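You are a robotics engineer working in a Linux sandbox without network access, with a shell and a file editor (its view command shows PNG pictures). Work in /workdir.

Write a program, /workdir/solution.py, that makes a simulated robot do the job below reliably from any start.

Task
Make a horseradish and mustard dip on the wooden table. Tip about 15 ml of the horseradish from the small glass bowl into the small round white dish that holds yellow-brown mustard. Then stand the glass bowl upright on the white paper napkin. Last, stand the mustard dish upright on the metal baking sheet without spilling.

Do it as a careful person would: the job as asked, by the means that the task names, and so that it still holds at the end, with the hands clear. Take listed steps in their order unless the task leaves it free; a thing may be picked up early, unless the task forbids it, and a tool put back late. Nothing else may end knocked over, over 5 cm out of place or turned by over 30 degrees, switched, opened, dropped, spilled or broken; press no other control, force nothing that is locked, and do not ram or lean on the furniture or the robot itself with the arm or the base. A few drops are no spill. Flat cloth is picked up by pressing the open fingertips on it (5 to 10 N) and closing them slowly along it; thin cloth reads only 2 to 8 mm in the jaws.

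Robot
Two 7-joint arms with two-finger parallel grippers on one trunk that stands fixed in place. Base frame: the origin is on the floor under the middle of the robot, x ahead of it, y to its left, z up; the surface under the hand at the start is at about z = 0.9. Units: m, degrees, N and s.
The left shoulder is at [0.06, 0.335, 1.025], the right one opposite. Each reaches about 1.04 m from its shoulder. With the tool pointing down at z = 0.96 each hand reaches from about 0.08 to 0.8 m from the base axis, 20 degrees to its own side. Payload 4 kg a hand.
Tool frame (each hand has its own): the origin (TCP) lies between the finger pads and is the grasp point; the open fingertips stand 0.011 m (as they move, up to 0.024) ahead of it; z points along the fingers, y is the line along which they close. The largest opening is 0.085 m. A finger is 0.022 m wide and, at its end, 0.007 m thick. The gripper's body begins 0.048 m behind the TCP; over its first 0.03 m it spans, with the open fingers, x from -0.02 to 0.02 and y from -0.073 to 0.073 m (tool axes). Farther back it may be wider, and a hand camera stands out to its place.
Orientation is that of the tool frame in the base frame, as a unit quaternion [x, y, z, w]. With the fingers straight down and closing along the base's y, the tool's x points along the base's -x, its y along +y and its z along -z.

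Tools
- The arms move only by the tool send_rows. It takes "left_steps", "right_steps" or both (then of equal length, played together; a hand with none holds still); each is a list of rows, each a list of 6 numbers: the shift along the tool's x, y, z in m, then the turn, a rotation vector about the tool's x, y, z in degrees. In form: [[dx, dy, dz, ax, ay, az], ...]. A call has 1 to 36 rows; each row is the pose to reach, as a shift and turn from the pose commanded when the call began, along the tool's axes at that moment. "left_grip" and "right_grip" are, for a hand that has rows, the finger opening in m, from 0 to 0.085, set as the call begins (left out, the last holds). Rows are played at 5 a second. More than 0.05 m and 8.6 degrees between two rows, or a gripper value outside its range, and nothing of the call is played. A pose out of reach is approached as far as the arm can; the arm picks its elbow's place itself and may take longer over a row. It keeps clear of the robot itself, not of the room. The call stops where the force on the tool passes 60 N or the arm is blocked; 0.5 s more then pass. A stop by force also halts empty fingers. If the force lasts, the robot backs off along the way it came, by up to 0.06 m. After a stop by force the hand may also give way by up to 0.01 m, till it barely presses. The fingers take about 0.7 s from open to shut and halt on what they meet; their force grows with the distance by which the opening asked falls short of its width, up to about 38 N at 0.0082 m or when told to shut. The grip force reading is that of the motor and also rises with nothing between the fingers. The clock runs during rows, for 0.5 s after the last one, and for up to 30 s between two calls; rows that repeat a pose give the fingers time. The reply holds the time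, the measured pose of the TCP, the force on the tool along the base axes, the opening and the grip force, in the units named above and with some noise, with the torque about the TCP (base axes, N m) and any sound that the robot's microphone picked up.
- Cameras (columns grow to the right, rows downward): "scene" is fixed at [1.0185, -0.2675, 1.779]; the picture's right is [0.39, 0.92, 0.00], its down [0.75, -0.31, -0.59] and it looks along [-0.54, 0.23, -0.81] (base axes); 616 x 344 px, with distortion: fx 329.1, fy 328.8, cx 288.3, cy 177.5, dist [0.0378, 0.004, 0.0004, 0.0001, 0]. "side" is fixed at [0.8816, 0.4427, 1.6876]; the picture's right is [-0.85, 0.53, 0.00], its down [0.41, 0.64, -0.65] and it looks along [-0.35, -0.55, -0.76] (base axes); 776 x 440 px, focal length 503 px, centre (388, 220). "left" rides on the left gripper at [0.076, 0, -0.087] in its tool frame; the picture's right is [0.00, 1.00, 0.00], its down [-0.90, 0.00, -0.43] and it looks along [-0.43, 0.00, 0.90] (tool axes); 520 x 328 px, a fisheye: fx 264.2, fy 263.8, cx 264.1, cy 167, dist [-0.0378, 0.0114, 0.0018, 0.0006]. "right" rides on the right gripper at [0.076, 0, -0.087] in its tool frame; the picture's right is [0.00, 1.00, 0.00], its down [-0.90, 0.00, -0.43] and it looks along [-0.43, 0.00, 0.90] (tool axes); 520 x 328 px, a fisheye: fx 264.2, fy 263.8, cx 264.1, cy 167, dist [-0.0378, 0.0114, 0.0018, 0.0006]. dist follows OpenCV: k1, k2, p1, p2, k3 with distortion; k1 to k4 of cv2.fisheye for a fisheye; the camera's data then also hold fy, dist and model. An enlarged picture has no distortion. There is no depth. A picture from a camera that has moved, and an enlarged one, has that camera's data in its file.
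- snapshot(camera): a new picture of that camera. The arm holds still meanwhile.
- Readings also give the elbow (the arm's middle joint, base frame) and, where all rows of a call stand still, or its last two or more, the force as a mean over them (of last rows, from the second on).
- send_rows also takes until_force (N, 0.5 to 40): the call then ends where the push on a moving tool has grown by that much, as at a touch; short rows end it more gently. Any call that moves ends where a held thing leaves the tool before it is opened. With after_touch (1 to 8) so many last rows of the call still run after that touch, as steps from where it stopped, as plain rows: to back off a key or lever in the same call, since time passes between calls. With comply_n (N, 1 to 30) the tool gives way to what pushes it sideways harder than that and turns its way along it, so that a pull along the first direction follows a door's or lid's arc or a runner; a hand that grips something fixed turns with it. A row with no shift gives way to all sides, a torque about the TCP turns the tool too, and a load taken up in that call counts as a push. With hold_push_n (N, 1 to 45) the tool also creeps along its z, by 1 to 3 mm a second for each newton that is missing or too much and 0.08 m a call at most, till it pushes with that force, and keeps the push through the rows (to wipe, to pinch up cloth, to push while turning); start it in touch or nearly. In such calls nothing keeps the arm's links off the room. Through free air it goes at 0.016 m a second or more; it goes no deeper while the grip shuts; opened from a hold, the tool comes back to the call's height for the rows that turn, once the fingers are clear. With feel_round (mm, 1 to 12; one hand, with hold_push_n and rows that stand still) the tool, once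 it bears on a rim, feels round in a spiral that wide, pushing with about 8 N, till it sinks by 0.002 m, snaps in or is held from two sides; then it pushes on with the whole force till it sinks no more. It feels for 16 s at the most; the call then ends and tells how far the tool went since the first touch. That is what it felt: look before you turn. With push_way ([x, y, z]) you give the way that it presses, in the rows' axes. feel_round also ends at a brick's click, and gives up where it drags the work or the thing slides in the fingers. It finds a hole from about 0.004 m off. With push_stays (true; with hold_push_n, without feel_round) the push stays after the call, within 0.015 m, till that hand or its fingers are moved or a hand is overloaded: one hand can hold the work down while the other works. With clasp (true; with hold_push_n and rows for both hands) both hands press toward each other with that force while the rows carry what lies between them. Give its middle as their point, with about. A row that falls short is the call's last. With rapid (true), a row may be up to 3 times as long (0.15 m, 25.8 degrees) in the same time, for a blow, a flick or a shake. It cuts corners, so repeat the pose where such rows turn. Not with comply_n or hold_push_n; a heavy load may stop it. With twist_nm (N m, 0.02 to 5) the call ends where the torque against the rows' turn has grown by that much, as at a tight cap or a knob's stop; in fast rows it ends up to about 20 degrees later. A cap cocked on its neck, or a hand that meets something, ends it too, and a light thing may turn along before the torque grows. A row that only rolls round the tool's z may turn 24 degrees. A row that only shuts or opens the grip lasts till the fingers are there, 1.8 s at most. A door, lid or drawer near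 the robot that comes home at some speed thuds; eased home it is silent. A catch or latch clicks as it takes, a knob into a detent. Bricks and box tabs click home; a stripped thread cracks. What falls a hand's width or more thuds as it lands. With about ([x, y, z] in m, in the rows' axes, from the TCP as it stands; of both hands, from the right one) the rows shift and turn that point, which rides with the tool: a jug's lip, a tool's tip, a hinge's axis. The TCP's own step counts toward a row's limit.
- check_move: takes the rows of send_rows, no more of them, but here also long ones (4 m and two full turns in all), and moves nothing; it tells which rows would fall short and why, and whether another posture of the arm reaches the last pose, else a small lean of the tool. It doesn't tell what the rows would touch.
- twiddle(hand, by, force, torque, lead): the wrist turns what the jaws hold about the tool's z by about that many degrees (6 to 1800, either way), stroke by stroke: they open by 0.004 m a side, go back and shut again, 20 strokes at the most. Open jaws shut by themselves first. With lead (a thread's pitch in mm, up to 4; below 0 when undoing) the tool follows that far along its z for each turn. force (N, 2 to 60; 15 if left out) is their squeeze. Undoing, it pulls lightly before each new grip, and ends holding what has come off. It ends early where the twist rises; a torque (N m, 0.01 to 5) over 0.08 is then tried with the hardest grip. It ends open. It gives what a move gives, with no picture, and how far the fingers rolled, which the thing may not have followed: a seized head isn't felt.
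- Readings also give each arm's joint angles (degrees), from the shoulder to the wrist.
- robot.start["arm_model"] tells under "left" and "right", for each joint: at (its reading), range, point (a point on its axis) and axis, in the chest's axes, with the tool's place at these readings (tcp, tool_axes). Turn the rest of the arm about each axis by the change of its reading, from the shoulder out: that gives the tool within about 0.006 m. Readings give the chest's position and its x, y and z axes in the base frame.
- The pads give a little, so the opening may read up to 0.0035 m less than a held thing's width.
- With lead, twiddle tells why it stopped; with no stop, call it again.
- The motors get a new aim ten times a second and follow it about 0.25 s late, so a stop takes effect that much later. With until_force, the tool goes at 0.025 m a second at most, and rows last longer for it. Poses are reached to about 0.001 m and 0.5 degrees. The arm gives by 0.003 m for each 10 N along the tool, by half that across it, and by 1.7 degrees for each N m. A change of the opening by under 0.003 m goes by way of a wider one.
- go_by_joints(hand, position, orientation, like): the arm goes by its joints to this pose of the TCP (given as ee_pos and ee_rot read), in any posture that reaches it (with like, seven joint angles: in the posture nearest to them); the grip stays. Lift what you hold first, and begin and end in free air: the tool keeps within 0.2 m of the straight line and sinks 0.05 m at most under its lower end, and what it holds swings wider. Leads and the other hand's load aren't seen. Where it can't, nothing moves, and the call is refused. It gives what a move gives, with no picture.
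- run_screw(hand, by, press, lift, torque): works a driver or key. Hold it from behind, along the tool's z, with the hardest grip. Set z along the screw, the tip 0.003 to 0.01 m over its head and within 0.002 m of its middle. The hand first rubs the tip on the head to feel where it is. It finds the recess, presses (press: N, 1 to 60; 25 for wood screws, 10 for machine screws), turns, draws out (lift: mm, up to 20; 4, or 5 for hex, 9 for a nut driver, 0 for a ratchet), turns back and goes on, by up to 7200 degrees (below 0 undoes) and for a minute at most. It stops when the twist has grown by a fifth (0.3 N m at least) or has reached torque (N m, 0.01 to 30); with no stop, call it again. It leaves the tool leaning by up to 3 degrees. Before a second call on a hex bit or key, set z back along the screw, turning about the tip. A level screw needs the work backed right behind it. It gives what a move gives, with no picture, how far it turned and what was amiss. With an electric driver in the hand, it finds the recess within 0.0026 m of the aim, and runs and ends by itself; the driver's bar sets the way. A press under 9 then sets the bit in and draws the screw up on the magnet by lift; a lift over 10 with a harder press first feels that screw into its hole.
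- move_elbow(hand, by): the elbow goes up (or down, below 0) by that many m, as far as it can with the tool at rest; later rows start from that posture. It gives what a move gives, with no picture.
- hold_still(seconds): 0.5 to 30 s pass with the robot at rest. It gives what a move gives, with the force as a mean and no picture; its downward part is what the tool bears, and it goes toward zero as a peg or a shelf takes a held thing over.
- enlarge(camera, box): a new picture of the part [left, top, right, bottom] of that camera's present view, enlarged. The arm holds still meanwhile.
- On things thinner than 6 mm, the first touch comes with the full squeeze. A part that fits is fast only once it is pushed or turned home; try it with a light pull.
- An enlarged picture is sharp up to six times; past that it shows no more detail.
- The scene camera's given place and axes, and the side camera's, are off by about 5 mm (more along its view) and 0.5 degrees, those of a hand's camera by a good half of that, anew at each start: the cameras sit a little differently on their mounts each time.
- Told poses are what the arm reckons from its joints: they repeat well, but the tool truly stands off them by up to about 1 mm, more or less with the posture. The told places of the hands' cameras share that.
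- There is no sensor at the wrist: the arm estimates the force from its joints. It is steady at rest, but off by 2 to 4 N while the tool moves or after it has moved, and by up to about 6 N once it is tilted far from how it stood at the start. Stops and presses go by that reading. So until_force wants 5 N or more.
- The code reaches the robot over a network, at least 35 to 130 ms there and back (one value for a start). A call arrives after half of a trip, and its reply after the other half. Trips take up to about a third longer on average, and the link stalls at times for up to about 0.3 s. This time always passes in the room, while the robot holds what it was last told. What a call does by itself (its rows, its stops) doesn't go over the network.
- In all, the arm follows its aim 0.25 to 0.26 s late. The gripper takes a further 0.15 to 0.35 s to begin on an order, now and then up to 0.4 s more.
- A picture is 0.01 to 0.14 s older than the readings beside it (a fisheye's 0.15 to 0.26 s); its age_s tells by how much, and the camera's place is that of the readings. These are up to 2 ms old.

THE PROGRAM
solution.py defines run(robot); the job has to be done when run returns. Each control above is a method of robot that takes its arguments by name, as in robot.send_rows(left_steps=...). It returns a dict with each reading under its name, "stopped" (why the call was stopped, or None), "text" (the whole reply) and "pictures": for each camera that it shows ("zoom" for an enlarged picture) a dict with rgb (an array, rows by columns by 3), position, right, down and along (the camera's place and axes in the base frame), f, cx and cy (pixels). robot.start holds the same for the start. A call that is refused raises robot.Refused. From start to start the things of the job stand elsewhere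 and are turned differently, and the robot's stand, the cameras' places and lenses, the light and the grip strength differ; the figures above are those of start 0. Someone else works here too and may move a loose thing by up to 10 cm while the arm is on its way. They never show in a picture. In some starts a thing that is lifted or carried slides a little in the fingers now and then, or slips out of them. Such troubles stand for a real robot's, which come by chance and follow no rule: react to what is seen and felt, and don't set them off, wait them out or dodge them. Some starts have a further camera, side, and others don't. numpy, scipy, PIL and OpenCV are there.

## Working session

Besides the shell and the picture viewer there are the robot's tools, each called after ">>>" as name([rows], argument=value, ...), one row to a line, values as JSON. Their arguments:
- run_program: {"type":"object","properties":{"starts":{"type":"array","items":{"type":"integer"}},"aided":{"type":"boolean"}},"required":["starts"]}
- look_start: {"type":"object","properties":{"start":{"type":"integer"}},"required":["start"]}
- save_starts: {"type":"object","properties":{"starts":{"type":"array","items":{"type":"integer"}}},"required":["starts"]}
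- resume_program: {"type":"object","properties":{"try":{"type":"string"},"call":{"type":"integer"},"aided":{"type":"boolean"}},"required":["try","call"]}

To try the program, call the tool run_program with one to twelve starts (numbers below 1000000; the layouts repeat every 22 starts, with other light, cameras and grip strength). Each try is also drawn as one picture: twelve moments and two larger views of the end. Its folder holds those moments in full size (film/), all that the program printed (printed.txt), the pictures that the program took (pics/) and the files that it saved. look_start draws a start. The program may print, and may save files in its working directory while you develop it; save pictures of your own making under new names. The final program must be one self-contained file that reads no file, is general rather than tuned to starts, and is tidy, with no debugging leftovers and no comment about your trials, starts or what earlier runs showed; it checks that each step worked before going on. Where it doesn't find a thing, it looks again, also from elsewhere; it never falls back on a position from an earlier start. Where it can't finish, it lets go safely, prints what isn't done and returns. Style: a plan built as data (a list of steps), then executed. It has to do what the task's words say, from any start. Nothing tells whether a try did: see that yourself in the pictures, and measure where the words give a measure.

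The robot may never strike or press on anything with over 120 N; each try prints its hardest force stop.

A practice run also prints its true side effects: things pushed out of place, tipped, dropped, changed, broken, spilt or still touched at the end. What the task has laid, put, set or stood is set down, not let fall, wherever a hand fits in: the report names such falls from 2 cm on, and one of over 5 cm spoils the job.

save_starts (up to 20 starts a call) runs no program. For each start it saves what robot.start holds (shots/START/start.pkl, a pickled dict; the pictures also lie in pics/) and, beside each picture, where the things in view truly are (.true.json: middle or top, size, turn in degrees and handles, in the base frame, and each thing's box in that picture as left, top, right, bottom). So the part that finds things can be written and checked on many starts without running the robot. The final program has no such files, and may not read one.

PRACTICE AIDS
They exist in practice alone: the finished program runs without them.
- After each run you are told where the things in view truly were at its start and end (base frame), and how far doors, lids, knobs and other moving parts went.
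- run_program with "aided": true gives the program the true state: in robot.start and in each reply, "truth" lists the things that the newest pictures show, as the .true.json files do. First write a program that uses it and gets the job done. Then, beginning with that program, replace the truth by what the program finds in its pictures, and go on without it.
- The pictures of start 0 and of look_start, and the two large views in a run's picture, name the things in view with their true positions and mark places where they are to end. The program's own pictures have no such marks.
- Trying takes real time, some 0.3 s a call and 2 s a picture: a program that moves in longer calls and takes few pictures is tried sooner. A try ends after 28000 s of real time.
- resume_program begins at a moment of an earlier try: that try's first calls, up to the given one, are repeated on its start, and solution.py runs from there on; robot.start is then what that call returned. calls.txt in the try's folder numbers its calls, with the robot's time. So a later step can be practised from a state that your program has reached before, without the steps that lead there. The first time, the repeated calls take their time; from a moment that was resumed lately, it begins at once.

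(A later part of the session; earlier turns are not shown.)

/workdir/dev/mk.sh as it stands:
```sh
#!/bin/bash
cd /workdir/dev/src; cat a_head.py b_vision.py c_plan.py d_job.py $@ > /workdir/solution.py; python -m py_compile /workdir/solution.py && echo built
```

```bash
cd /workdir; cat dev/src/d_job.py
```

```text
# ---------------------------------------------------------------- the job

OPENING = 0.024
STRAIN_MAX = 25.0
CARRY_KEYS = 13
ENOUGH = 0.8 * DOSE

# What a hand holds; the tool's pose in its frame now and at first; what turns the camera's reading into that pose;
# and the opening of the fingers at first.
Hold = namedtuple("Hold", "name hand grasp first bias width")


def rows_of(start, poses):
    local = np.linalg.inv(start) @ poses
    return np.c_[local[:, :3, 3], Rotation.from_matrix(local[:, :3, :3]).as_rotvec(degrees=True)].tolist()


class Job:
    """The robot, what it knows of the table, and the steps of the plan."""

    def __init__(self, robot):
        self.robot, self.readings = robot, robot.start
        self.arms = {hand: Arm(robot.start, hand) for hand in HANDS}
        self.fixed_cameras = [camera for camera in robot.start["pictures"] if camera not in HANDS]
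        self.bare = np.zeros(GRID.shape[:2], bool)
        self.places = {}
        self.spots = {"napkin": np.zeros(2)}
        self.parked = {}
        self.away = set(HANDS)
        self.hold = None
        self.fallen = set()
        self.poured = 0.0
        self.first_views = [self.view(camera, picture) for camera, picture in robot.start["pictures"].items()]

    # ---- moving

    def tool(self, hand):
        pose = shift(*self.readings[hand + "_ee_pos"])
        pose[:3, :3] = Rotation.from_quat(self.readings[hand + "_ee_rot"]).as_matrix()
        return pose

    def joints(self, hand):
        return np.radians(self.readings[hand + "_joint angles"])

    def send(self, hand, path, step=0.04, angle=7.5, grip=None, leeway=0.012, **options):
        """Moves the tool along a path; True if a touch that was asked for ended the move."""
        poses = resample(np.r_[[self.tool(hand)], path], step, angle)
        if grip is not None:
            options[hand + "_grip"] = grip
        for part in np.array_split(poses, len(poses) // 35 + 1):
            rows = rows_of(self.tool(hand), part)
            self.readings = self.robot.send_rows(**{hand + "_steps": rows + rows[-1:]}, **options)
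            stopped = self.readings["stopped"]
            if self.hold and (self.readings[hand + "_width"] < 0.001 or "left the tool" in (stopped or "")):
                self.lose_hold()
            if stopped and "until_force" in options:
                return True
            if stopped or np.linalg.norm((self.tool(hand) - part[-1])[:3, 3]) > leeway:
                raise Failed(f"the {hand} arm didn't get through: {stopped or 'it fell short'}")
        return False

    def bring(self, path, step=0.02, angle=4.5, **options):
        """Moves the held vessel along a path of its own poses."""
        return self.send(self.hold.hand, np.asarray(path) @ self.hold.grasp, step, angle, **options)

    def grip(self, hand, opening):
        self.readings = self.robot.send_rows(**{hand + "_steps": [[0.0] * 6], hand + "_grip": opening})

    def travel(self, moves):
        """Takes an empty hand up and, by its joints, to the beginning of the first move that it can get to."""
        for move in moves:
            hand, top = move.hand, move.path[0]
            if self.tool(hand)[2, 3] < TABLE + HIGH - 0.02:
                self.send(hand, [self.arms[hand].raised(self.tool(hand))], leeway=0.08)
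            try:
                self.readings = self.robot.go_by_joints(
                    hand=hand, position=top[:3, 3].tolist(), like=np.degrees(move.posture).tolist(),
                    orientation=Rotation.from_matrix(top[:3, :3]).as_quat().tolist())
            except self.robot.Refused:
                continue
            if self.readings["stopped"]:
                raise Failed(f"the {hand} arm didn't get through: {self.readings['stopped']}")
            return move
        raise Failed("the arm found no way over the table")

    def park(self, hand):
        moves = self.arms[hand].arrivals([Move(hand, np.eye(4), PARKED[hand][None])])
        self.travel(sorted(moves, key=lambda move: np.abs(move.posture - self.joints(hand)).sum()))
        self.parked[hand] = self.joints(hand)
        self.away.discard(hand)

    def held_pose(self):
        return self.tool(self.hold.hand) @ np.linalg.inv(self.hold.grasp)

    def lose_hold(self):
        name, hand, xy = self.hold.name, self.hold.hand, self.held_pose()[:2, 3]
        self.places[name], self.hold = Sighting(xy, 0.0, 0.0), None
        self.fallen.add(name)
        self.grip(hand, OPENING)
        self.send(hand, [shift(z=0.06) @ self.tool(hand)], step=0.015, leeway=0.05)
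        self.park(hand)
        self.find(name)
        raise Failed(f"the {name} slipped out of the fingers")

    # ---- planning

    def ground(self, taken=None):
        """The table as last seen, without the vessel that is to be carried."""
        heights = np.where(self.bare, 0.0, TALL)
        for name, place in self.places.items():
            if name in VESSELS:
                heights[distance_to(place.xy) < VESSELS[name].radius + 0.02] = 0.0
            elif name == "napkin":
                heights[outside_of(FLATS[name], place) < 0.015] = 0.0
        heights = ndimage.median_filter(heights, 3)
        if "sheet" in self.spots:
            heights[distance_to(self.goal("sheet")) < 0.07] = 0.02
        for name in VESSELS.keys() & self.places.keys() - {taken}:
            heights[distance_to(self.places[name].xy) < VESSELS[name].radius] = VESSELS[name].height + 0.02
        return Ground(heights)

    def rank(self, options, ground):
        """First moves, the best first; `options` maps a hand to its first moves and the legs after them."""
        found = []
        for hand, (first, *legs) in options.items():
            other, = set(HANDS) - {hand}
            found += ranked(self.arms[hand], self.joints(hand), first, legs, ground, self.arms[other].balls(self.parked[other]))
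        return [move for cost, move in sorted(found, key=lambda pair: pair[0]) if cost < STRAIN_MAX]

    def set_out(self, options, ground):
        """Sends the better placed hand to the beginning of its best move, with the other hand out of the way."""
        moves = self.rank({hand: [self.arms[hand].arrivals(list(first)), *legs] for hand, (first, *legs) in options.items()}, ground)
        if not moves:
            raise Failed("no arm can reach it")
        hand = moves[0].hand
        for other in self.away - {hand}:
            self.park(other)
        self.away.add(hand)
        return self.travel([move for move in moves if move.hand == hand])

    def goal(self, flat):
        place = self.places[flat]
        return place.xy + turn("z", place.yaw)[:2, :2] @ self.spots[flat]

    def legs(self, hand, name, flat, ground):
        """What the hand has yet to do with a vessel, as legs for the planner."""
        pouring = name == "bowl" and self.poured < ENOUGH
        pour = [pour_leg(self.places["dish"].xy, ground)] if pouring else []
        return pour + [stand_leg(VESSELS[name], self.goal(flat), ground)]

    def carry_on(self, flat):
        """Carries the held vessel to where its next leg takes it, by the best way that the arm can follow."""
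        name, hand, grasp, *_ = self.hold
        ground = self.ground(name)
        leg, *legs = self.legs(hand, name, flat, ground)
        for move in self.rank({hand: [leg(Move(hand, grasp, self.tool(hand)[None], self.joints(hand))), *legs]}, ground)[:12]:
            if "fall short" not in self.robot.check_move(**{hand + "_steps": rows_of(self.tool(hand), move.path)})["text"]:
                self.send(hand, move.path[:CARRY_KEYS], 0.02, 4.5)
                return move
        self.put_aside()
        raise Failed(f"the arm can't take the {name} there as it is held")

    # ---- looking

    def view(self, camera, picture, masked=None):
        hidden = [self.arms[hand].balls(self.joints(hand)) for hand in HANDS if hand != camera]
        if self.hold:
            hidden.append([[*apply(self.held_pose(), [[0, 0, -0.02]])[0], 0.043]])
        if masked:
            hidden.append([[*self.places[masked].xy, TABLE + VESSELS[masked].height / 2, VESSELS[masked].radius]])
        view = View(picture, np.concatenate(hidden))
        self.bare |= view.from_above(np.float32((view.pale < 0.57) & (np.abs(view.tint) < 0.1)), 0.0) > 0.7
        return view

    def look(self, camera, masked=None):
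        return self.view(camera, self.robot.snapshot(camera=camera)["pictures"][camera], masked)

    def look_round(self, masked=None):
        return [self.look(camera, masked) for camera in self.fixed_cameras]

    def area(self, name, xy, reach):
        """The cells round xy where a thing can be: a vessel isn't where the other one stands."""
        others = VESSELS.keys() & self.places.keys() - {name} if name in VESSELS else ()
        return np.all([REACHABLE, distance_to(xy) < reach, *(distance_to(self.places[other].xy) > 0.02 for other in others)], 0)

    def sight(self, name, views, reach=0.16):
        """Where the views show a thing, within reach of where it was last seen; None if they don't."""
        sighting = spot(views, name, self.area(name, self.places[name].xy, reach) if name in self.places else REACHABLE)
        return sighting if sighting.score > SEEN else None

    def sight_rim(self, name, view, xy):
        """Where a hand's camera shows the rim of a vessel anywhere round xy; None if it doesn't."""
        fit = search_rim(view, VESSELS[name], self.area(name, xy, 0.18))
        return fit if fit.score > RIM_FOUND else None

    def find(self, name, views=()):
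        """Finds a thing with the fixed cameras, and if need be with a hand's from over several parts of the table."""
        sighting = self.sight(name, views or self.look_round())
        last = [self.places[name].xy] if name in self.places else []
        for xy in last + list(itertools.product((0.42, 0.66), (0.0, 0.28, -0.28))):
            if sighting:
                break
            if self.hold:
                self.put_aside(self.places[self.hold.name].xy)
            view = self.look(self.visit(xy, range(0, 360, 45)))
            if last and name in VESSELS:
                sighting = self.sight_rim(name, view, xy)
            sighting = sighting or self.sight(name, [view, *self.look_round()], reach=1.0)
        if not sighting:
            raise Failed(f"the {name} wasn't found")
        self.places[name] = sighting

    def visit(self, xy, yaws):
        poses = [overhead(xy, yaw)[None] for yaw in yaws]
        return self.set_out({hand: [[Move(hand, np.eye(4), pose) for pose in poses]] for hand in HANDS}, self.ground()).hand

    def measure(self, name, view, floor=0.0):
        """Where a hand's camera shows the rim of a standing vessel; None if it doesn't."""
        rough = self.sight(name, [view])
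        fits = [fit_standing(view, VESSELS[name], self.places[name].xy, 0.045, floor)]
        fits += [fit_standing(view, VESSELS[name], rough.xy, 0.024, floor)] if rough else []
        best = max(fits, key=lambda fit: fit.score)
        return best if best.score > RIM_SEEN else None

    def check_hold(self):
        """Looks at the held vessel and takes note of how it now sits in the fingers."""
        name, hand, grasp, _, bias, _ = self.hold
        view = self.look(hand)
        self.hold = self.hold._replace(grasp=bias @ fit_held(view, VESSELS[name], self.tool(hand), np.linalg.inv(bias) @ grasp, 0.08))
        return view

    def secure(self):
        """Puts the level vessel down if it has slid so far that it needs a new grip."""
        name, hand, grasp, first, _, width = self.hold
        slide = np.linalg.norm((first - grasp)[:3, 3])
        if slide > 0.55 * VESSELS[name].depth or self.readings[hand + "_width"] < width - 0.0011:
            self.put_aside()
            raise Failed(f"the {name} has slid in the fingers")

    def recheck(self, flat, view, masked=None):
        """Looks whether a flat thing still lies where it did."""
        before = self.places[flat]
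        now = self.sight(flat, [view])
        if not now:
            now = self.sight(flat, self.look_round(masked))
            if not now or np.linalg.norm(now.xy - before.xy) < 0.03:
                return
        self.places[flat] = now._replace(yaw=before.yaw + (now.yaw - before.yaw + 90) % 180 - 90)

    # ---- handling

    def take(self, name, flat):
        """Pinches a vessel by its wall and lifts it, unless it is held already."""
        if self.hold:
            return self.secure()
        vessel, ground, planned = VESSELS[name], self.ground(name), self.places[name].xy
        move = self.set_out({hand: [pick_moves(hand, vessel, planned, GRASPS[name]), *self.legs(hand, name, flat, ground)]
                             for hand in HANDS}, ground)
        hand, yaw = move.hand, heading(move.path[-1] @ np.linalg.inv(move.grasp))
        pose, views = standing(vessel, planned, yaw), []
        for stop in (backed_off, lambda closed: shift(z=0.045) @ closed):
            self.send(hand, [stop(pose @ move.grasp)], step=0.03, grip=OPENING)
            views.append(self.look(hand))
            seen = self.measure(name, views[-1])
            if not seen:
                self.park(hand)
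                self.find(name)
                raise Failed(f"the {name} wasn't where it had been seen")
            self.places[name] = seen
            if np.linalg.norm(seen.xy - planned) > 0.04:
                raise Failed(f"the {name} has been moved")
            pose = fit_leaning(views, vessel, seen.xy) if name in self.fallen else standing(vessel, seen.xy, 0)
            pose = pose @ turn("z", yaw)
        closed = pose @ move.grasp
        self.send(hand, pose @ shift(z=[0.035, vessel.depth + 0.008]) @ move.grasp, step=0.02)
        touched = self.send(hand, [closed], step=0.004, until_force=9)
        if not touched or self.tool(hand)[2, 3] < closed[2, 3] + 0.003:
            self.grip(hand, 0.0)
        if not 0.002 < self.readings[hand + "_width"] < 0.012:
            self.release(hand)
            raise Failed(f"the fingers missed the wall of the {name}")
        seen = fit_held(self.look(hand), vessel, self.tool(hand), move.grasp, 0.0)
        self.hold = Hold(name, hand, move.grasp, move.grasp, move.grasp @ np.linalg.inv(seen),
                         self.readings[hand + "_width"])
        self.bring([standing(vessel, self.held_pose()[:2, 3], heading(self.held_pose()), CARRY)], step=0.008, angle=3)
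        self.check_hold()
        self.secure()

    def release(self, hand):
        self.hold = None
        self.grip(hand, OPENING)
        tool = self.tool(hand)
        self.send(hand, [shift(z=0.035) @ tool], step=0.01)
        self.send(hand, [backed_off(tool)], leeway=0.05)

    def set_down(self, floor):
        """Lowers the held vessel, level, until it stands, and lets go."""
        name, hand, grasp, first, *_ = self.hold
        down = standing(VESSELS[name], self.held_pose()[:2, 3], heading(self.held_pose()), floor)
        lowest = shift(z=min(first[2, 3] - grasp[2, 3], 0) - 0.008) @ down
        self.bring([shift(z=0.010) @ down], step=0.008)
        for force in (5, 8):
            self.bring([lowest], step=0.0012, until_force=force)
            if self.held_pose()[2, 3] < down[2, 3] + 0.004:
                break
        self.places[name] = Sighting(down[:2, 3], 0.0, 0.0)
        self.fallen.discard(name)
        self.release(hand)

    def put_aside(self, near=None):
        """Stands the held vessel on the free bit of table that is nearest to it, or to the given place."""
        vessel, held = VESSELS[self.hold.name], self.held_pose()
        room = ndimage.distance_transform_edt(self.ground(self.hold.name).heights < 0.02) * CELL
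        distances = np.where(room > 0.03, distance_to(held[:2, 3] if near is None else near), 1.0)
        xy = GRID[np.unravel_index(distances.argmin(), room.shape)]
        self.bring([standing(vessel, held[:2, 3], heading(held), CARRY), standing(vessel, xy, heading(held), CARRY)], leeway=0.05)
        self.set_down(0.0)

    # ---- the steps of the plan

    def survey(self):
        for hand in HANDS:
            self.park(hand)
        views, self.first_views = self.first_views + self.look_round(), []
        for name in SCORERS:
            self.find(name, views)

    def pour(self):
        if self.poured >= ENOUGH:
            return
        self.take("bowl", "napkin")
        way = self.carry_on("napkin").way
        self.check_hold()
        self.secure()
        xy, views = self.places["dish"].xy, []
        try:
            self.bring(tipped(xy, way, np.linspace(0, TILT_LOOK, 13)))
            views.append(self.check_hold())
            seen = self.measure("dish", views[-1])
            if seen and np.linalg.norm(seen.xy - xy) < 0.035:
                xy, self.places["dish"] = seen.xy, seen
                self.dose(xy, way)
        finally:
            self.right_up(xy, way)
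        if self.poured < ENOUGH:
            self.find("dish", [*views, self.check_hold(), *self.look_round()])
            raise Failed("the dish wasn't under the bowl's lip")

    def dose(self, xy, way):
        """Tilts the bowl on, a little at a time, until enough has left it or the dish is no longer there."""
        tilt, gauge = TILT_LOOK, Gauge()
        while tilt < TILT_MAX and self.poured < DOSE:
            step = 4 if tilt < 84 else 1 if tilt < 88 else 0.5
            tilt += step
            self.bring([tipped(xy, way, tilt)], angle=1.0)
            view = self.check_hold()
            bowl, side = self.held_pose() @ self.hold.bias, np.sign(self.hold.grasp[1, 3])
            self.poured = gauge.read(view, bowl, side, standing(VESSELS["dish"], xy, 0), step)
            if fit_standing(view, VESSELS["dish"], xy, 0.009).score < RIM_SEEN:
                break

    def right_up(self, xy, way):
        """Tilts the bowl back, quickly at first, and all the way over the dish, which catches what hangs from its lip."""
        if not self.hold:
            return
        tilts = np.arange(TILT_MAX + 1)
        tilt = tilts[np.linalg.norm(tipped(xy, way, tilts) - self.held_pose(), axis=(1, 2)).argmin()]
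        for stop, angle in ((TILT_LOOK, 7), (TILT_LOOK / 2, 3), (0, 3)):
            if tilt > stop:
                self.bring(tipped(xy, way, np.linspace(tilt, stop, 7)), angle=angle)
                self.readings = self.robot.hold_still(seconds=2)
                self.check_hold()
                tilt = stop

    def find_room(self):
        """Looks at the sheet from above for the spot that is farthest from its rim and from what lies on it."""
        before = self.places["sheet"]
        view = self.look(self.visit(before.xy, (before.yaw - 90, before.yaw + 90)))
        place = self.sight("sheet", [view])
        if not place or np.linalg.norm(place.xy - before.xy) > 0.04:
            self.find("sheet")
            raise Failed("the sheet wasn't where it had been seen")
        plain = view.from_above(np.float32(np.linalg.norm(view.edges, axis=-1) < 0.4), FLATS["sheet"].floor) > 0.5
        room = ndimage.distance_transform_edt(plain & (outside_of(FLATS["sheet"], place) < -0.015)) * CELL
        cell = np.unravel_index((room - 0.02 * GRID[..., 0]).argmax(), room.shape)
        if room[cell] < VESSELS["dish"].radius:
            raise Failed("no room for the dish was found on the sheet")
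        self.places["sheet"] = place
        self.spots["sheet"] = (GRID[cell] - place.xy) @ turn("z", place.yaw)[:2, :2]

    def stand(self, name, flat):
        self.take(name, flat)
        for _ in range(4):
            goal = self.goal(flat)
            hand = self.carry_on(flat).hand
            self.recheck(flat, self.check_hold())
            if np.linalg.norm(self.goal(flat) - goal) < 0.015:
                break
        self.set_down(FLATS[flat].floor)
        seen = self.measure(name, self.look(hand), FLATS[flat].floor)
        if not seen:
            raise Failed(f"the {name} isn't standing where it was put")
        self.places[name] = seen
        self.recheck(flat, self.look(hand, masked=name), masked=name)
        if on_grid(outside_of(FLATS[flat], self.places[flat]), seen.xy[None])[0] > -VESSELS[name].foot:
            raise Failed(f"the {name} isn't all on the {flat}")

    def withdraw(self):
        if self.hold:
            self.put_aside()
        for hand in sorted(self.away):
            self.park(hand)


Step = namedtuple("Step", "what action arguments")
PLAN = [
    Step("find the bowl, the dish, the napkin and the sheet", Job.survey, ()),
    Step("tip about 15 ml of horseradish into the mustard dish", Job.pour, ()),
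    Step("stand the glass bowl on the napkin", Job.stand, ("bowl", "napkin")),
    Step("find a free spot on the baking sheet", Job.find_room, ()),
    Step("stand the mustard dish on the baking sheet", Job.stand, ("dish", "sheet")),
]
LAST = Step("let go and take the hands away", Job.withdraw, ())
ATTEMPTS = 10


def carry_out(job, step):
    """Tries a step until it has worked; False if it never does."""
    for _ in range(ATTEMPTS):
        try:
            step.action(job, *step.arguments)
            return True
        except (Failed, job.robot.Refused) as trouble:
            print(f"{step.what}: {trouble}")
    return False


def run(robot):
    job = Job(robot)
    undone = list(itertools.dropwhile(lambda step: carry_out(job, step), PLAN))
    if not carry_out(job, LAST):
        undone.append(LAST)
    if undone:
        print("Not done: " + "; ".join(step.what for step in undone))
```

```bash
cd /workdir/dev/src; cat x_dev.py x_table.py x_drop.py x_move.py; cd /workdir; dev/mk.sh x_dev.py x_table.py; ls runs | tail -5
```

```text
# ================= development harness
import pickle, time, traceback, inspect
_LOG = []
_F = open('dev.txt', 'w'); _print = print
def print(*a, file=None):
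    _print(*a, file=_F, flush=True)
    if a and isinstance(a[0], str) and not a[0].startswith(' '): _print(*a)
_NM = {'bowl': 'small glass bowl', 'dish': 'mustard dish', 'napkin': 'paper napkin', 'sheet': 'baking sheet'}
_TRUE = {}
np.set_printoptions(precision=4, suppress=True, linewidth=200)
def _truth(rep):
    t = rep.get('truth')
    if isinstance(t, dict): t = t.get('things', t)
    out = {}
    for x in t or []:
        for k, v in _NM.items():
            if x['name'] == v and 'centre' in x: out[k] = x
    _TRUE.update(out)
    return out
def _look(self, camera, masked=None):
    rep = self.robot.snapshot(camera=camera); t = _truth(rep)
    who = [f.function for f in inspect.stack(0)[1:5]]
    _LOG.append(dict(cam=camera, pic=rep['pictures'][camera], truth=t, read={k: v for k, v in self.readings.items() if k not in ('pictures', 'truth', 'text', 'arm_model')}, hold=tuple(self.hold) if self.hold else None, who=who,
                     places={k: tuple(v) for k, v in self.places.items()}, poured=self.poured))
    return self.view(camera, rep['pictures'][camera], masked)
Job.look = _look
_check_hold = Job.check_hold
def _ch(self):
    before = self.held_pose(); g0 = self.hold.grasp; v = _check_hold(self); x = _LOG[-1]['truth'].get(self.hold.name); P = self.held_pose(); _LOG[-1]['after'] = tuple(self.hold)
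    d = np.linalg.inv(before) @ P; mid = [[0, 0, -VESSELS[self.hold.name].height / 2]]
    s = '   [%d] hold t%.0f w%.4f dish %.2f change %s %.0f deg, tilt %.0f' % (len(_LOG) - 1, self.readings['time_s'], self.readings[self.hold.hand + '_width'], _M[0], (1000 * (apply(d, mid)[0] - mid[0])).round(), np.degrees(Rotation.from_matrix(d[:3, :3]).magnitude()), np.degrees(np.arccos(min(1, P[2, 2]))))
    if x: s += ' true %s  true-believed %s' % (x['tilt'], (1000 * P[:3, :3].T @ (np.array(x['centre']) - apply(P, mid)[0])).round())
    print(s); return v
Job.check_hold = _ch
def _err(name, s):
    if s is None: return 'None'
    return 'xy %s yaw %.0f score %.2f' % (s.xy, s.yaw, s.score) + (' err %s' % (1000 * (s.xy - _TRUE[name]['centre'][:2])).round() if name in _TRUE else '')
def _wrap(fn, show):
    old = getattr(Job, fn)
    def new(self, *a, **k):
        t = time.process_time(); r = old(self, *a, **k); print('  t%.0f %s' % (self.readings['time_s'], fn), show(self, r, *a), '(%.1fs)' % (time.process_time() - t)); return r
    setattr(Job, fn, new)
_wrap('sight', lambda s, r, n, v, *a: n + ' x%d ' % len(v) + _err(n, r))
_wrap('measure', lambda s, r, n, v, *a: n + ' ' + _err(n, r))
_wrap('rank', lambda s, r, *a: 'cost %s n %d' % (_COST[-len(a[0]):], len(r)))
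_wrap('travel', lambda s, r, *a: '%s side %d %s' % (r.hand, np.sign(r.grasp[1, 3]), s.readings[r.hand + '_joint angles']))
def _co(s, r, *a):
    q = np.degrees(s.arms[r.hand].follow(r.posture[None], r.path[None, :CARRY_KEYS])[0][0, -1])
    return '%s joints %s off %s' % (r.way and (round(r.way.yaw), r.way.swing), s.readings[r.hand + '_joint angles'], (s.readings[r.hand + '_joint angles'] - q).round())
_wrap('carry_on', _co)
_wrap('sight_rim', lambda s, r, n, *a: n + ' ' + _err(n, r))
_wrap('set_down', lambda s, r, *a: '')
_COST = []; _M = [0]
_ranked = ranked
def ranked(*a, **k):
    r = _ranked(*a, **k); _COST.append(round(float(min(c for c, _ in r)), 2)); return r
_fit_standing = fit_standing
def fit_standing(v, V, xy, reach, floor=0.0):
    r = _fit_standing(v, V, xy, reach, floor)
    if reach < 0.01: _M[0] = r.score
    return r
_send = Job.send
def _send2(self, hand, path, *a, **k):
    r = _send(self, hand, path, *a, **k)
    if 'until_force' in k: print('   guarded', r, 'dz %.4f' % (self.tool(hand)[2, 3] - path[-1][2, 3]), self.readings[hand + '_ft_force'])
    q = self.joints(hand); L = self.arms[hand].limits; m = np.degrees(np.minimum(q - L[:, 0], L[:, 1] - q))
    if m.min() < 8: print('   near limit', self.readings[hand + '_joint angles'])
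    return r
Job.send = _send2
_read = Gauge.read
def _rd(self, *a):
    b = self.mouth; r = _read(self, *a); c = np.zeros(1) if b is None else self.mouth - b
    _LOG[-1]['ml'] = r; _LOG[-1]['outline'] = self.outline
    print('   gauge %.1f area %.0f stir %.0f by_tilt %.1f' % (r, (self.outline ** 2).sum() / 2 * np.radians(4), 100 * ramp(np.abs(c - np.median(c)), .15, .35).mean(), self.by_tilt)); return r
Gauge.read = _rd
_run = run
def run(robot):
    _truth(robot.start)
    cm = robot.check_move
    def check(**k):
        r = cm(**k)
        if 'short' in r['text']: print('   check:', r['text'][:250])
        return r
    try: robot.check_move = check
    except Exception: pass
    try: _run(robot)
    except Exception: traceback.print_exc(file=__import__('sys').stdout)
    pickle.dump(_LOG, open('log.pkl', 'wb'))

# pour onto bare table
_survey = Job.survey
def _sv(self):
    _survey(self)
    real = self.places['dish'].xy
    room = ndimage.distance_transform_edt(ndimage.median_filter(self.bare, 3) & (distance_to(real) > .055) & (distance_to(self.places['bowl'].xy) > .055)) * CELL
    xy = GRID[np.unravel_index(np.where((room > 0.075)&(GRID[...,0]>.38)&(GRID[...,0]<.7), distance_to(real), 1.0).argmin(), room.shape)]
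    self.bare[distance_to(real) < .05] = False
    self.places['dish'] = Sighting(xy, 0., 1.); print('fake dish', xy)
_measure = Job.measure
Job.measure = lambda self, name, *a: self.places['dish'] if name == 'dish' else _measure(self, name, *a)
_fs = fit_standing
def fit_standing(v, V, xy, reach, floor=0.0):
    return Sighting(xy, 0., 1.) if V is VESSELS['dish'] else _fs(v, V, xy, reach, floor)
def _end(self):
    self.carry_on('napkin'); self.check_hold(); self.set_down(0.001); self.look(sorted(self.away)[0])
PLAN[:] = [Step('survey', _sv, ()), PLAN[1], Step('end', _end, ())]
LAST = Step('none', lambda s: None, ())

# the fingers let go once for each vessel, at the edge of the flat thing
_dropped = set()
_send3 = Job.send
def _send4(self, hand, path, *a, **k):
    if self.hold and len(path) == CARRY_KEYS and self.hold.name not in _dropped and self.poured > 0 and inspect.stack(0)[1].function == 'carry_on':
        flat = 'sheet' if self.hold.name == 'dish' else 'napkin'; _dropped.add(self.hold.name)
        P = resample(np.r_[[self.tool(hand)], path], .004, 2); xy = (P @ np.linalg.inv(self.hold.grasp))[:, :2, 3]
        edge = [-.02, .012, -.008][int(1e4 * abs(self.robot.start['left_ee_pos'][0])) % 3]
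        i = int(np.argmax(on_grid(outside_of(FLATS[flat], self.places[flat]), xy) < edge)); print('  DROP', self.hold.name, xy[i], edge)
        _send3(self, hand, P[:i + 1], *a, **k); self.grip(hand, .03); self.readings = self.robot.hold_still(seconds=1); self.lose_hold()
    return _send3(self, hand, path, *a, **k)
Job.send = _send4

# believed places made wrong, as if things had been moved
_rng = [None]
def _nudge(self, name, d=None):
    if _rng[0] is None: _rng[0] = np.random.default_rng(int(1e4 * abs(self.robot.start['left_ee_pos'][0])))
    for _ in range(100):
        a = _rng[0].uniform(0, 2 * np.pi); v = (d or _rng[0].uniform(.05, .1)) * np.array([np.cos(a), np.sin(a)]); xy = self.places[name].xy + v
        if name not in VESSELS or (.33 < xy[0] < .77 and on_grid(outside_of(FLATS['sheet'], self.places['sheet']), xy[None])[0] > .05
                                   and all(np.linalg.norm(xy - self.places[o].xy) > .1 for o in VESSELS if o != name)): break
    self.places[name] = self.places[name]._replace(xy=xy); print('  NUDGE', name, v)
def _n(*names): return Step('nudge', lambda s: [_nudge(s, n) for n in names], ())
PLAN[:] = [PLAN[0], _n('bowl', 'dish', 'napkin'), PLAN[1], PLAN[2], _n('sheet'), PLAN[3], _n('dish', 'sheet'), PLAN[4]]
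built
026_start0
026_start1
026_start11
026_start8
027_start4
```

>>> run_program(starts=[12,16,1,13,14,4], aided=true)

```text
start 12: the program ran to its end; ended at 130 s after 102 calls; force stops 0; side effects: spilled 18 ml or g; something was spilt; picture: runs/028_start12/film.png
truly, at the start (base frame, m): small glass bowl middle [0.577, -0.1, 0.923], turned 168.0 degrees; mustard dish middle [0.764, -0.013, 0.915], turned 172.0 degrees; paper napkin middle [0.708, 0.168, 0.901], its own corners [[0.619, 0.2, 0.9], [0.7, 0.074, 0.9], [0.7, 0.074, 0.901], [0.619, 0.2, 0.901]], 54% lying open; baking sheet top [0.605, -0.332, 0.904], turned 1.0 degrees
truly, at the end (base frame, m): small glass bowl middle [0.716, 0.166, 0.924], turned -162.0 degrees; mustard dish middle [0.764, -0.013, 0.915], turned 172.0 degrees; paper napkin middle [0.708, 0.168, 0.901], its own corners [[0.619, 0.2, 0.9], [0.7, 0.074, 0.9], [0.7, 0.074, 0.901], [0.619, 0.2, 0.901]], 54% lying open; baking sheet top [0.606, -0.332, 0.904], turned 1.0 degrees; rectangular dish middle [0.773, 0.452, 0.934], turned -90.0 degrees; fork middle [0.74, 0.595, 0.911], turned -4.0 degrees; teaspoon middle [0.612, -0.367, 0.911], turned -89.0 degrees; baking sheet middle [0.606, -0.332, 0.909], turned 1.0 degrees; glass pie dish middle [0.98, 0.512, 0.922], turned -90.0 degrees
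fake dish [0.64  0.032]

start 16: the program ran to its end; ended at 147 s after 122 calls; force stops 0; side effects: spilled 15 ml or g; something was spilt; picture: runs/028_start16/film.png
truly, at the start (base frame, m): small glass bowl middle [0.37, 0.276, 0.923], turned -165.0 degrees; mustard dish middle [0.398, 0.028, 0.915], turned 162.0 degrees; paper napkin middle [0.608, 0.218, 0.901], its own corners [[0.519, 0.25, 0.9], [0.6, 0.124, 0.9], [0.6, 0.124, 0.901], [0.519, 0.25, 0.901]], 54% lying open; baking sheet top [0.45, -0.178, 0.904], turned 1.0 degrees; baking sheet middle [0.45, -0.178, 0.909], turned 1.0 degrees; teaspoon middle [0.457, -0.213, 0.911], turned -89.0 degrees; spoon middle [0.562, -0.129, 0.951], turned -88.0 degrees
truly, at the end (base frame, m): small glass bowl middle [0.618, 0.219, 0.924], turned 175.0 degrees; mustard dish middle [0.398, 0.028, 0.915], turned 162.0 degrees; paper napkin middle [0.608, 0.218, 0.901], its own corners [[0.519, 0.25, 0.9], [0.6, 0.124, 0.9], [0.6, 0.124, 0.901], [0.519, 0.25, 0.901]], 54% lying open; baking sheet top [0.451, -0.178, 0.904], turned 1.0 degrees; spoon middle [0.566, -0.127, 0.955], turned -88.0 degrees; mayonnaise ramekin middle [0.86, -0.067, 0.928], turned -90.0 degrees; baking sheet middle [0.451, -0.178, 0.909], turned 1.0 degrees; rectangular dish middle [0.673, 0.502, 0.934], turned -90.0 degrees; small ramekin middle [0.595, 0.725, 0.923], turned -90.0 degrees; tongs middle [0.355, 0.855, 0.915], turned -90.0 degrees; fork middle [0.64, 0.645, 0.911], turned -4.0 degrees; teaspoon middle [0.457, -0.213, 0.911], turned -89.0 degrees; whisk middle [0.43, 0.85, 0.927], turned -90.0 degrees; zucchini stick middle [1.019, 0.31, 0.919], turned -110.0 degrees; lid middle [0.625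, 0.83, 1.021], turned -80.0 degrees
fake dish [0.524 0.028]

start 1: the program ran to its end; ended at 130 s after 102 calls; force stops 0; side effects: spilled 15 ml or g; something was spilt; picture: runs/028_start1/film.png
truly, at the start (base frame, m): small glass bowl middle [0.701, 0.089, 0.923], turned -52.0 degrees; mustard dish middle [0.63, -0.045, 0.915], turned -83.0 degrees; paper napkin middle [0.658, 0.268, 0.901], its own corners [[0.569, 0.3, 0.9], [0.65, 0.174, 0.9], [0.65, 0.174, 0.901], [0.569, 0.3, 0.901]], 54% lying open; baking sheet top [0.555, -0.277, 0.904], turned 1.0 degrees; baking sheet middle [0.555, -0.277, 0.909], turned 1.0 degrees; teaspoon middle [0.562, -0.312, 0.911], turned -89.0 degrees; spoon middle [0.667, -0.228, 0.951], turned -88.0 degrees
truly, at the end (base frame, m): small glass bowl middle [0.661, 0.268, 0.924], turned -66.0 degrees; mustard dish middle [0.63, -0.045, 0.915], turned -83.0 degrees; paper napkin middle [0.658, 0.268, 0.901], its own corners [[0.569, 0.3, 0.9], [0.65, 0.174, 0.9], [0.65, 0.174, 0.901], [0.569, 0.3, 0.901]], 54% lying open; baking sheet top [0.556, -0.277, 0.904], turned 1.0 degrees; rectangular dish middle [0.723, 0.552, 0.934], turned -90.0 degrees; spoon middle [0.671, -0.226, 0.955], turned -88.0 degrees
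fake dish [ 0.5   -0.032]

start 13: the program ran to its end; ended at 126 s after 78 calls; force stops 0; side effects: spilled 14 ml or g; something was spilt; picture: runs/028_start13/film.png
truly, at the start (base frame, m): small glass bowl middle [0.5, 0.442, 0.923], turned -132.0 degrees; mustard dish middle [0.668, 0.072, 0.915], turned 175.0 degrees; paper napkin middle [0.708, 0.268, 0.901], its own corners [[0.619, 0.3, 0.9], [0.7, 0.174, 0.9], [0.7, 0.174, 0.901], [0.619, 0.3, 0.901]], 54% lying open; baking sheet top [0.537, -0.128, 0.904], turned 1.0 degrees; baking sheet middle [0.537, -0.128, 0.909], turned 1.0 degrees; teaspoon middle [0.543, -0.163, 0.911], turned -89.0 degrees; spoon middle [0.644, -0.078, 0.953], turned -88.0 degrees
truly, at the end (base frame, m): small glass bowl middle [0.699, 0.272, 0.924], turned -157.0 degrees; mustard dish middle [0.668, 0.072, 0.915], turned 175.0 degrees; paper napkin middle [0.708, 0.268, 0.901], its own corners [[0.619, 0.3, 0.9], [0.701, 0.174, 0.9], [0.701, 0.174, 0.901], [0.619, 0.3, 0.901]], 54% lying open; baking sheet top [0.538, -0.128, 0.904], turned 1.0 degrees; spoon middle [0.651, -0.077, 0.955], turned -88.0 degrees; rectangular dish middle [0.773, 0.552, 0.934], turned -90.0 degrees; baking sheet middle [0.538, -0.128, 0.909], turned 1.0 degrees; mayonnaise ramekin middle [0.947, -0.017, 0.928], turned -90.0 degrees; teaspoon middle [0.544, -0.163, 0.911], turned -89.0 degrees
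fake dish [0.532 0.076]

start 14: the program ran to its end; ended at 170 s after 118 calls; force stops 0; side effects: spilled 15 ml or g; something was spilt; picture: runs/028_start14/film.png
truly, at the start (base frame, m): small glass bowl middle [0.457, 0.034, 0.923], turned 1.0 degrees; mustard dish middle [0.708, -0.073, 0.915], turned -17.0 degrees; paper napkin middle [0.708, 0.168, 0.901], its own corners [[0.619, 0.2, 0.9], [0.7, 0.074, 0.9], [0.7, 0.074, 0.901], [0.619, 0.2, 0.901]], 54% lying open; baking sheet top [0.605, -0.358, 0.904], turned 1.0 degrees; baking sheet middle [0.605, -0.358, 0.909], turned 1.0 degrees; teaspoon middle [0.612, -0.393, 0.911], turned -89.0 degrees; spoon middle [0.717, -0.308, 0.954], turned -88.0 degrees
truly, at the end (base frame, m): small glass bowl middle [0.711, 0.17, 0.924], turned -136.0 degrees; mustard dish middle [0.708, -0.073, 0.915], turned -17.0 degrees; paper napkin middle [0.708, 0.168, 0.901], its own corners [[0.619, 0.2, 0.9], [0.7, 0.074, 0.9], [0.7, 0.074, 0.901], [0.619, 0.2, 0.901]], 54% lying open; baking sheet top [0.606, -0.358, 0.904], turned 1.0 degrees; rectangular dish middle [0.773, 0.452, 0.934], turned -90.0 degrees; tongs middle [0.455, 0.805, 0.915], turned -90.0 degrees; whisk middle [0.53, 0.8, 0.927], turned -90.0 degrees; small ramekin middle [0.695, 0.675, 0.923], turned -90.0 degrees
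fake dish [ 0.58  -0.076]
tip about 15 ml of horseradish into the mustard dish: the bowl slipped out of the fingers

start 4: the program ran to its end; ended at 120 s after 84 calls; force stops 0; side effects: spilled 14 ml or g; something was spilt; picture: runs/028_start4/film.png
truly, at the start (base frame, m): small glass bowl middle [0.373, 0.072, 0.923], turned 94.0 degrees; mustard dish middle [0.715, 0.097, 0.915], turned -17.0 degrees; paper napkin middle [0.658, 0.268, 0.901], its own corners [[0.569, 0.3, 0.9], [0.65, 0.174, 0.9], [0.65, 0.174, 0.901], [0.569, 0.3, 0.901]], 54% lying open; baking sheet top [0.555, -0.163, 0.904], turned 1.0 degrees; teaspoon middle [0.562, -0.198, 0.911], turned -89.0 degrees; baking sheet middle [0.555, -0.163, 0.909], turned 1.0 degrees; spoon middle [0.667, -0.114, 0.951], turned -88.0 degrees
truly, at the end (base frame, m): small glass bowl middle [0.657, 0.257, 0.924], turned 140.0 degrees; mustard dish middle [0.715, 0.097, 0.915], turned -17.0 degrees; paper napkin middle [0.658, 0.268, 0.901], its own corners [[0.569, 0.3, 0.9], [0.65, 0.174, 0.9], [0.65, 0.174, 0.901], [0.569, 0.3, 0.901]], 54% lying open; baking sheet top [0.556, -0.163, 0.904], turned 1.0 degrees; rectangular dish middle [0.723, 0.552, 0.934], turned -90.0 degrees; fork middle [0.69, 0.695, 0.911], turned -4.0 degrees; glass pie dish middle [0.93, 0.612, 0.922], turned -90.0 degrees
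fake dish [0.576 0.104]
```

```bash
cd /workdir; for s in 12 16 1 13 14 4; do echo == $s; grep -E "gauge|slipped" -B1 runs/028_start$s/dev.txt | grep -v '^--' | tail -14 | cut -c1-150; done
```

```text
== 12
   [33] hold t92 w0.0059 dish 0.00 change [0. 0. 0.] 0 deg, tilt 98 true 97  true-believed [-1.  1.  2.]
   gauge 0.0 area 1141 stir 0 by_tilt 0.0
   [34] hold t93 w0.0059 dish 0.00 change [ 0. -0. -0.] 0 deg, tilt 97 true 97  true-believed [-1.  1.  2.]
   gauge 0.0 area 1144 stir 0 by_tilt 0.0
   [35] hold t95 w0.0059 dish 0.00 change [-0.  0.  0.] 0 deg, tilt 99 true 98  true-believed [-2.  1.  2.]
   gauge 0.0 area 954 stir 5 by_tilt 0.0
   [36] hold t96 w0.0059 dish 0.00 change [-0.  0.  0.] 0 deg, tilt 99 true 99  true-believed [-2.  1.  2.]
   gauge 10.3 area 862 stir 7 by_tilt 8.6
   [37] hold t97 w0.0059 dish 0.00 change [-0.  0.  0.] 0 deg, tilt 99 true 99  true-believed [-1.  1.  3.]
   gauge 12.2 area 740 stir 2 by_tilt 10.5
   [38] hold t98 w0.0059 dish 0.00 change [ 0. -0.  0.] 0 deg, tilt 100 true 99  true-believed [-2.  1.  2.]
   gauge 14.1 area 679 stir 4 by_tilt 12.4
   [39] hold t100 w0.0059 dish 0.00 change [ 0. -0.  0.] 0 deg, tilt 100 true 100  true-believed [-2.  1.  2.]
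   gauge 16.0 area 630 stir 1 by_tilt 14.3
== 16
   [43] hold t107 w0.0059 dish 0.00 change [0. 0. 0.] 0 deg, tilt 103 true 98  true-believed [-2.  0. -0.]
   gauge 0.0 area 1140 stir 1 by_tilt 0.0
   [44] hold t108 w0.0059 dish 0.00 change [0. 0. 0.] 0 deg, tilt 103 true 98  true-believed [-2.  1.  0.]
   gauge 0.0 area 1132 stir 0 by_tilt 0.0
   [45] hold t110 w0.0059 dish 0.00 change [0. 0. 0.] 0 deg, tilt 104 true 98  true-believed [-3.  1. -0.]
   gauge 0.0 area 1110 stir 6 by_tilt 0.0
   [46] hold t111 w0.0059 dish 0.00 change [ 0. -0.  0.] 0 deg, tilt 104 true 99  true-believed [-2.  1.  0.]
   gauge 9.5 area 976 stir 6 by_tilt 8.6
   [47] hold t112 w0.0059 dish 0.00 change [ 0. -0.  0.] 0 deg, tilt 105 true 100  true-believed [-3.  1.  1.]
   gauge 12.2 area 831 stir 11 by_tilt 10.5
   [48] hold t114 w0.0059 dish 0.00 change [-0.  0. -0.] 0 deg, tilt 105 true 100  true-believed [-3.  1.  1.]
   gauge 14.1 area 763 stir 3 by_tilt 12.4
   [49] hold t115 w0.0059 dish 0.00 change [0. 0. 0.] 0 deg, tilt 105 true 100  true-believed [-3.  1.  0.]
   gauge 16.0 area 695 stir 8 by_tilt 14.3
== 1
   [33] hold t90 w0.0063 dish 0.00 change [ 0.  0. -0.] 0 deg, tilt 97 true 96  true-believed [-1.  1.  1.]
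   gauge 0.0 area 1127 stir 0 by_tilt 0.0
   [34] hold t92 w0.0063 dish 0.00 change [ 0.  0. -0.] 0 deg, tilt 98 true 97  true-believed [-1.  1.  1.]
   gauge 0.0 area 1122 stir 0 by_tilt 0.0
   [35] hold t93 w0.0063 dish 0.00 change [-1.  1.  0.] 0 deg, tilt 98 true 97  true-believed [-0.  1.  1.]
   gauge 0.0 area 1187 stir 0 by_tilt 0.0
   [36] hold t94 w0.0063 dish 0.00 change [-0. -0.  0.] 0 deg, tilt 99 true 98  true-believed [-0.  1. -0.]
   gauge 8.7 area 1046 stir 7 by_tilt 8.6
   [37] hold t95 w0.0063 dish 0.00 change [-0.  0.  0.] 0 deg, tilt 100 true 98  true-believed [ 0.  1. -0.]
   gauge 11.4 area 915 stir 11 by_tilt 10.5
   [38] hold t97 w0.0063 dish 0.00 change [-0.  0. -0.] 0 deg, tilt 100 true 99  true-believed [ 0.  1. -0.]
   gauge 13.7 area 821 stir 3 by_tilt 12.4
   [39] hold t98 w0.0063 dish 0.00 change [-0. -0.  0.] 0 deg, tilt 100 true 99  true-believed [-0.  1.  0.]
   gauge 15.5 area 773 stir 17 by_tilt 14.3
== 13
   [21] hold t82 w0.0064 dish 0.00 change [ 0. -0.  0.] 0 deg, tilt 91 true 92  true-believed [ 1. -3.  3.]
   gauge 0.0 area 1340 stir 1 by_tilt 0.0
   [22] hold t84 w0.0064 dish 0.00 change [ 0. -0.  0.] 0 deg, tilt 92 true 93  true-believed [ 1. -3.  4.]
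   gauge 0.0 area 1212 stir 1 by_tilt 0.0
   [23] hold t85 w0.0064 dish 0.00 change [-0.  0.  0.] 0 deg, tilt 93 true 93  true-believed [ 2. -2.  3.]
   gauge 8.1 area 1103 stir 13 by_tilt 8.6
   [24] hold t86 w0.0064 dish 0.00 change [0. 0. 0.] 0 deg, tilt 93 true 93  true-believed [ 1. -3.  3.]
   gauge 10.2 area 1027 stir 6 by_tilt 10.5
   [25] hold t88 w0.0064 dish 0.00 change [0. 0. 0.] 0 deg, tilt 94 true 94  true-believed [ 2. -2.  3.]
   gauge 12.3 area 947 stir 2 by_tilt 12.4
   [26] hold t89 w0.0064 dish 0.00 change [-0.  0.  0.] 0 deg, tilt 94 true 95  true-believed [ 2. -3.  3.]
   gauge 14.0 area 910 stir 12 by_tilt 14.3
   [27] hold t90 w0.0064 dish 0.00 change [-0. -0.  0.] 0 deg, tilt 95 true 95  true-believed [ 1. -3.  4.]
   gauge 15.7 area 873 stir 3 by_tilt 16.2
== 14
   [38] hold t129 w0.0060 dish 0.00 change [ 0. -0.  0.] 0 deg, tilt 98 true 97  true-believed [1. 0. 1.]
   gauge 0.0 area 1215 stir 0 by_tilt 0.0
   [39] hold t130 w0.0060 dish 0.00 change [0. 0. 0.] 0 deg, tilt 98 true 97  true-believed [ 1.  1. -0.]
   gauge 0.0 area 1203 stir 0 by_tilt 0.0
   [40] hold t131 w0.0060 dish 0.00 change [ 0. -0.  0.] 0 deg, tilt 98 true 98  true-believed [0. 1. 0.]
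   gauge 0.0 area 1213 stir 0 by_tilt 0.0
   [41] hold t133 w0.0060 dish 0.00 change [-0. -0.  0.] 0 deg, tilt 99 true 99  true-believed [1. 0. 0.]
   gauge 8.4 area 1079 stir 8 by_tilt 8.6
   [42] hold t134 w0.0060 dish 0.00 change [ 0. -0.  0.] 0 deg, tilt 99 true 99  true-believed [0. 0. 0.]
   gauge 11.6 area 898 stir 13 by_tilt 10.5
   [43] hold t135 w0.0060 dish 0.00 change [ 0. -0. -0.] 0 deg, tilt 100 true 100  true-believed [ 1. -0. -0.]
   gauge 13.4 area 844 stir 3 by_tilt 12.4
   [44] hold t136 w0.0060 dish 0.00 change [0. 0. 0.] 0 deg, tilt 100 true 100  true-believed [ 1. -0. -0.]
   gauge 15.1 area 804 stir 8 by_tilt 14.3
== 4
   [24] hold t81 w0.0059 dish 0.00 change [-0. -0. -0.] 0 deg, tilt 93 true 92  true-believed [-2. -0. -0.]
   gauge 0.0 area 1228 stir 0 by_tilt 0.0
   [25] hold t83 w0.0059 dish 0.00 change [0. 0. 0.] 0 deg, tilt 94 true 93  true-believed [-2. -1. -0.]
   gauge 0.0 area 1034 stir 2 by_tilt 0.0
   [26] hold t84 w0.0059 dish 0.00 change [0. 0. 0.] 0 deg, tilt 94 true 93  true-believed [-2. -1. -0.]
   gauge 0.0 area 954 stir 3 by_tilt 0.0
   [27] hold t85 w0.0059 dish 0.00 change [ 0. -0. -0.] 0 deg, tilt 95 true 94  true-believed [-2. -1. -0.]
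   gauge 10.3 area 873 stir 9 by_tilt 8.6
   [28] hold t87 w0.0059 dish 0.00 change [-0. -0.  0.] 0 deg, tilt 95 true 94  true-believed [-2. -1. -0.]
   gauge 12.2 area 833 stir 0 by_tilt 10.5
   [29] hold t88 w0.0059 dish 0.00 change [ 0. -0.  0.] 0 deg, tilt 96 true 95  true-believed [-2. -1. -0.]
   gauge 14.1 area 780 stir 3 by_tilt 12.4
   [30] hold t89 w0.0059 dish 0.00 change [-0. -0. -0.] 0 deg, tilt 96 true 95  true-believed [-2. -1. -0.]
   gauge 15.6 area 761 stir 0 by_tilt 14.3
```

```bash
cd /workdir; cat runs/028_start14/dev.txt | head -40 | cut -c1-190; cat runs/028_start14/calls.txt | head -40 | cut -c1-200
```

```text
  t4 travel left side 0 [-9.9, 16.8, 61.7, 80.9, -31.5, 110.2, 137.4] (0.0s)
  t10 travel right side 0 [-8.6, 17.0, 63.6, 81.1, -31.7, 110.3, 137.5] (0.0s)
  t10 sight bowl x6 xy [0.46  0.036] yaw 0 score 1.08 err [3. 2.] (0.7s)
  t10 sight dish x6 xy [ 0.708 -0.076] yaw 0 score 0.94 err [ 0. -3.] (0.3s)
  t10 sight napkin x6 xy [0.712 0.168] yaw 120 score 0.97 err [4. 0.] (3.6s)
  t10 sight sheet x6 xy [ 0.604 -0.36 ] yaw 0 score 0.88 err [-2. -2.] (6.2s)
fake dish [ 0.58  -0.076]
  t10 rank cost [0.88, 0.73] n 10 (10.0s)
  t36 travel right side 1 [-1.7, 36.9, -32.2, 54.0, -22.1, 91.1, 71.1] (0.0s)
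  t38 sight bowl x1 xy [0.464 0.028] yaw 0 score 1.06 err [ 7. -6.] (0.1s)
  t38 measure bowl xy [0.4581 0.033 ] yaw 0 score 0.64 err [ 1. -1.] (0.2s)
  t40 sight bowl x1 None (0.1s)
  t40 measure bowl xy [0.4568 0.0333] yaw 0 score 0.54 err [-0. -1.] (0.2s)
   guarded False dz 0.0001 [0.4, 0.9, 0.8]
  t57 travel right side 0 [-93.3, 19.7, -57.3, 78.0, -7.7, 98.6, 105.9] (0.0s)
  t57 sight bowl x2 xy [0.452 0.048] yaw 0 score 1.09 err [-22.   2.] (0.2s)
tip about 15 ml of horseradish into the mustard dish: the bowl slipped out of the fingers
  t57 rank cost [0.9, 0.55] n 10 (9.7s)
  t72 travel right side 1 [-1.2, 36.4, -33.2, 55.4, -22.0, 89.4, 69.9] (0.0s)
  t74 sight bowl x1 xy [0.472 0.04 ] yaw 0 score 1.07 err [-2. -6.] (0.1s)
  t74 measure bowl xy [0.4735 0.0454] yaw 0 score 0.64 err [-1. -1.] (0.2s)
  t76 sight bowl x1 None (0.1s)
  t76 measure bowl xy [0.4735 0.0449] yaw 0 score 0.54 err [-0. -1.] (0.2s)
   guarded False dz 0.0000 [-0.2, 1.0, 1.0]
   [10] hold t84 w0.0060 dish 0.00 change [-0. -0.  0.] 0 deg, tilt 0 true 1  true-believed [-1.  1. -2.]
  t84 rank cost [0.4] n 12 (0.5s)
  t89 carry_on (-60, 0) joints [-5.1, 57.6, -28.5, 41.4, -16.5, 91.8, 84.1] off [ 0. -0.  1. -0. -1.  0.  0.] (0.5s)
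   [11] hold t89 w0.0060 dish 0.00 change [ 0. -0.  0.] 0 deg, tilt 0 true 1  true-believed [-1.  1. -2.]
   [12] hold t93 w0.0060 dish 0.00 change [-2.  1. -2.] 0 deg, tilt 72 true 72  true-believed [1. 0. 0.]
   [13] hold t95 w0.0060 dish 0.00 change [ 0. -0.  0.] 0 deg, tilt 76 true 76  true-believed [ 1. -0.  0.]
   gauge 0.0 area 1561 stir 0 by_tilt 0.0
   [14] hold t97 w0.0060 dish 0.00 change [-0.  0.  0.] 0 deg, tilt 80 true 80  true-believed [ 1. -0.  1.]
   gauge 0.0 area 1611 stir 6 by_tilt 0.0
   [15] hold t99 w0.0060 dish 0.00 change [-0. -0.  0.] 0 deg, tilt 84 true 84  true-believed [ 1.  0. -0.]
   gauge 0.0 area 1577 stir 1 by_tilt 0.0
   [16] hold t100 w0.0060 dish 0.00 change [ 0. -0.  0.] 0 deg, tilt 85 true 85  true-believed [ 1.  0. -0.]
   gauge 0.0 area 1581 stir 0 by_tilt 0.0
   [17] hold t102 w0.0060 dish 0.00 change [0. 0. 0.] 0 deg, tilt 86 true 86  true-believed [ 1. -0.  0.]
   gauge 0.0 area 1545 stir 0 by_tilt 0.0
   [18] hold t103 w0.0060 dish 0.00 change [-0.  0.  0.] 0 deg, tilt 87 true 87  true-believed [1. 0. 0.]
1 3.6 s go_by_joints
2 10.0 s go_by_joints
3 10.0 s snapshot
4 10.1 s snapshot
5 36.0 s go_by_joints
6 37.9 s send_rows
7 38.0 s snapshot
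8 39.8 s send_rows
9 39.8 s snapshot
10 41.2 s send_rows
11 43.8 s send_rows
12 45.1 s send_rows
13 45.2 s snapshot
14 47.4 s send_rows
15 48.6 s send_rows
16 50.5 s send_rows
17 52.1 s send_rows
18 57.2 s go_by_joints
19 57.2 s snapshot
20 57.3 s snapshot
21 72.2 s go_by_joints
22 74.1 s send_rows
23 74.2 s snapshot
24 76.3 s send_rows
25 76.3 s snapshot
26 78.4 s send_rows
27 80.8 s send_rows
28 82.0 s send_rows
29 82.0 s snapshot
30 84.3 s send_rows
31 84.3 s snapshot
32 84.9 s check_move
33 88.7 s send_rows
34 88.8 s snapshot
35 93.2 s send_rows
36 93.2 s snapshot
37 95.2 s send_rows
38 95.3 s snapshot
39 97.1 s send_rows
40 97.2 s snapshot
```

```bash
cd /workdir; dev/mk.sh x_dev.py x_drop.py
```

```text
built
```

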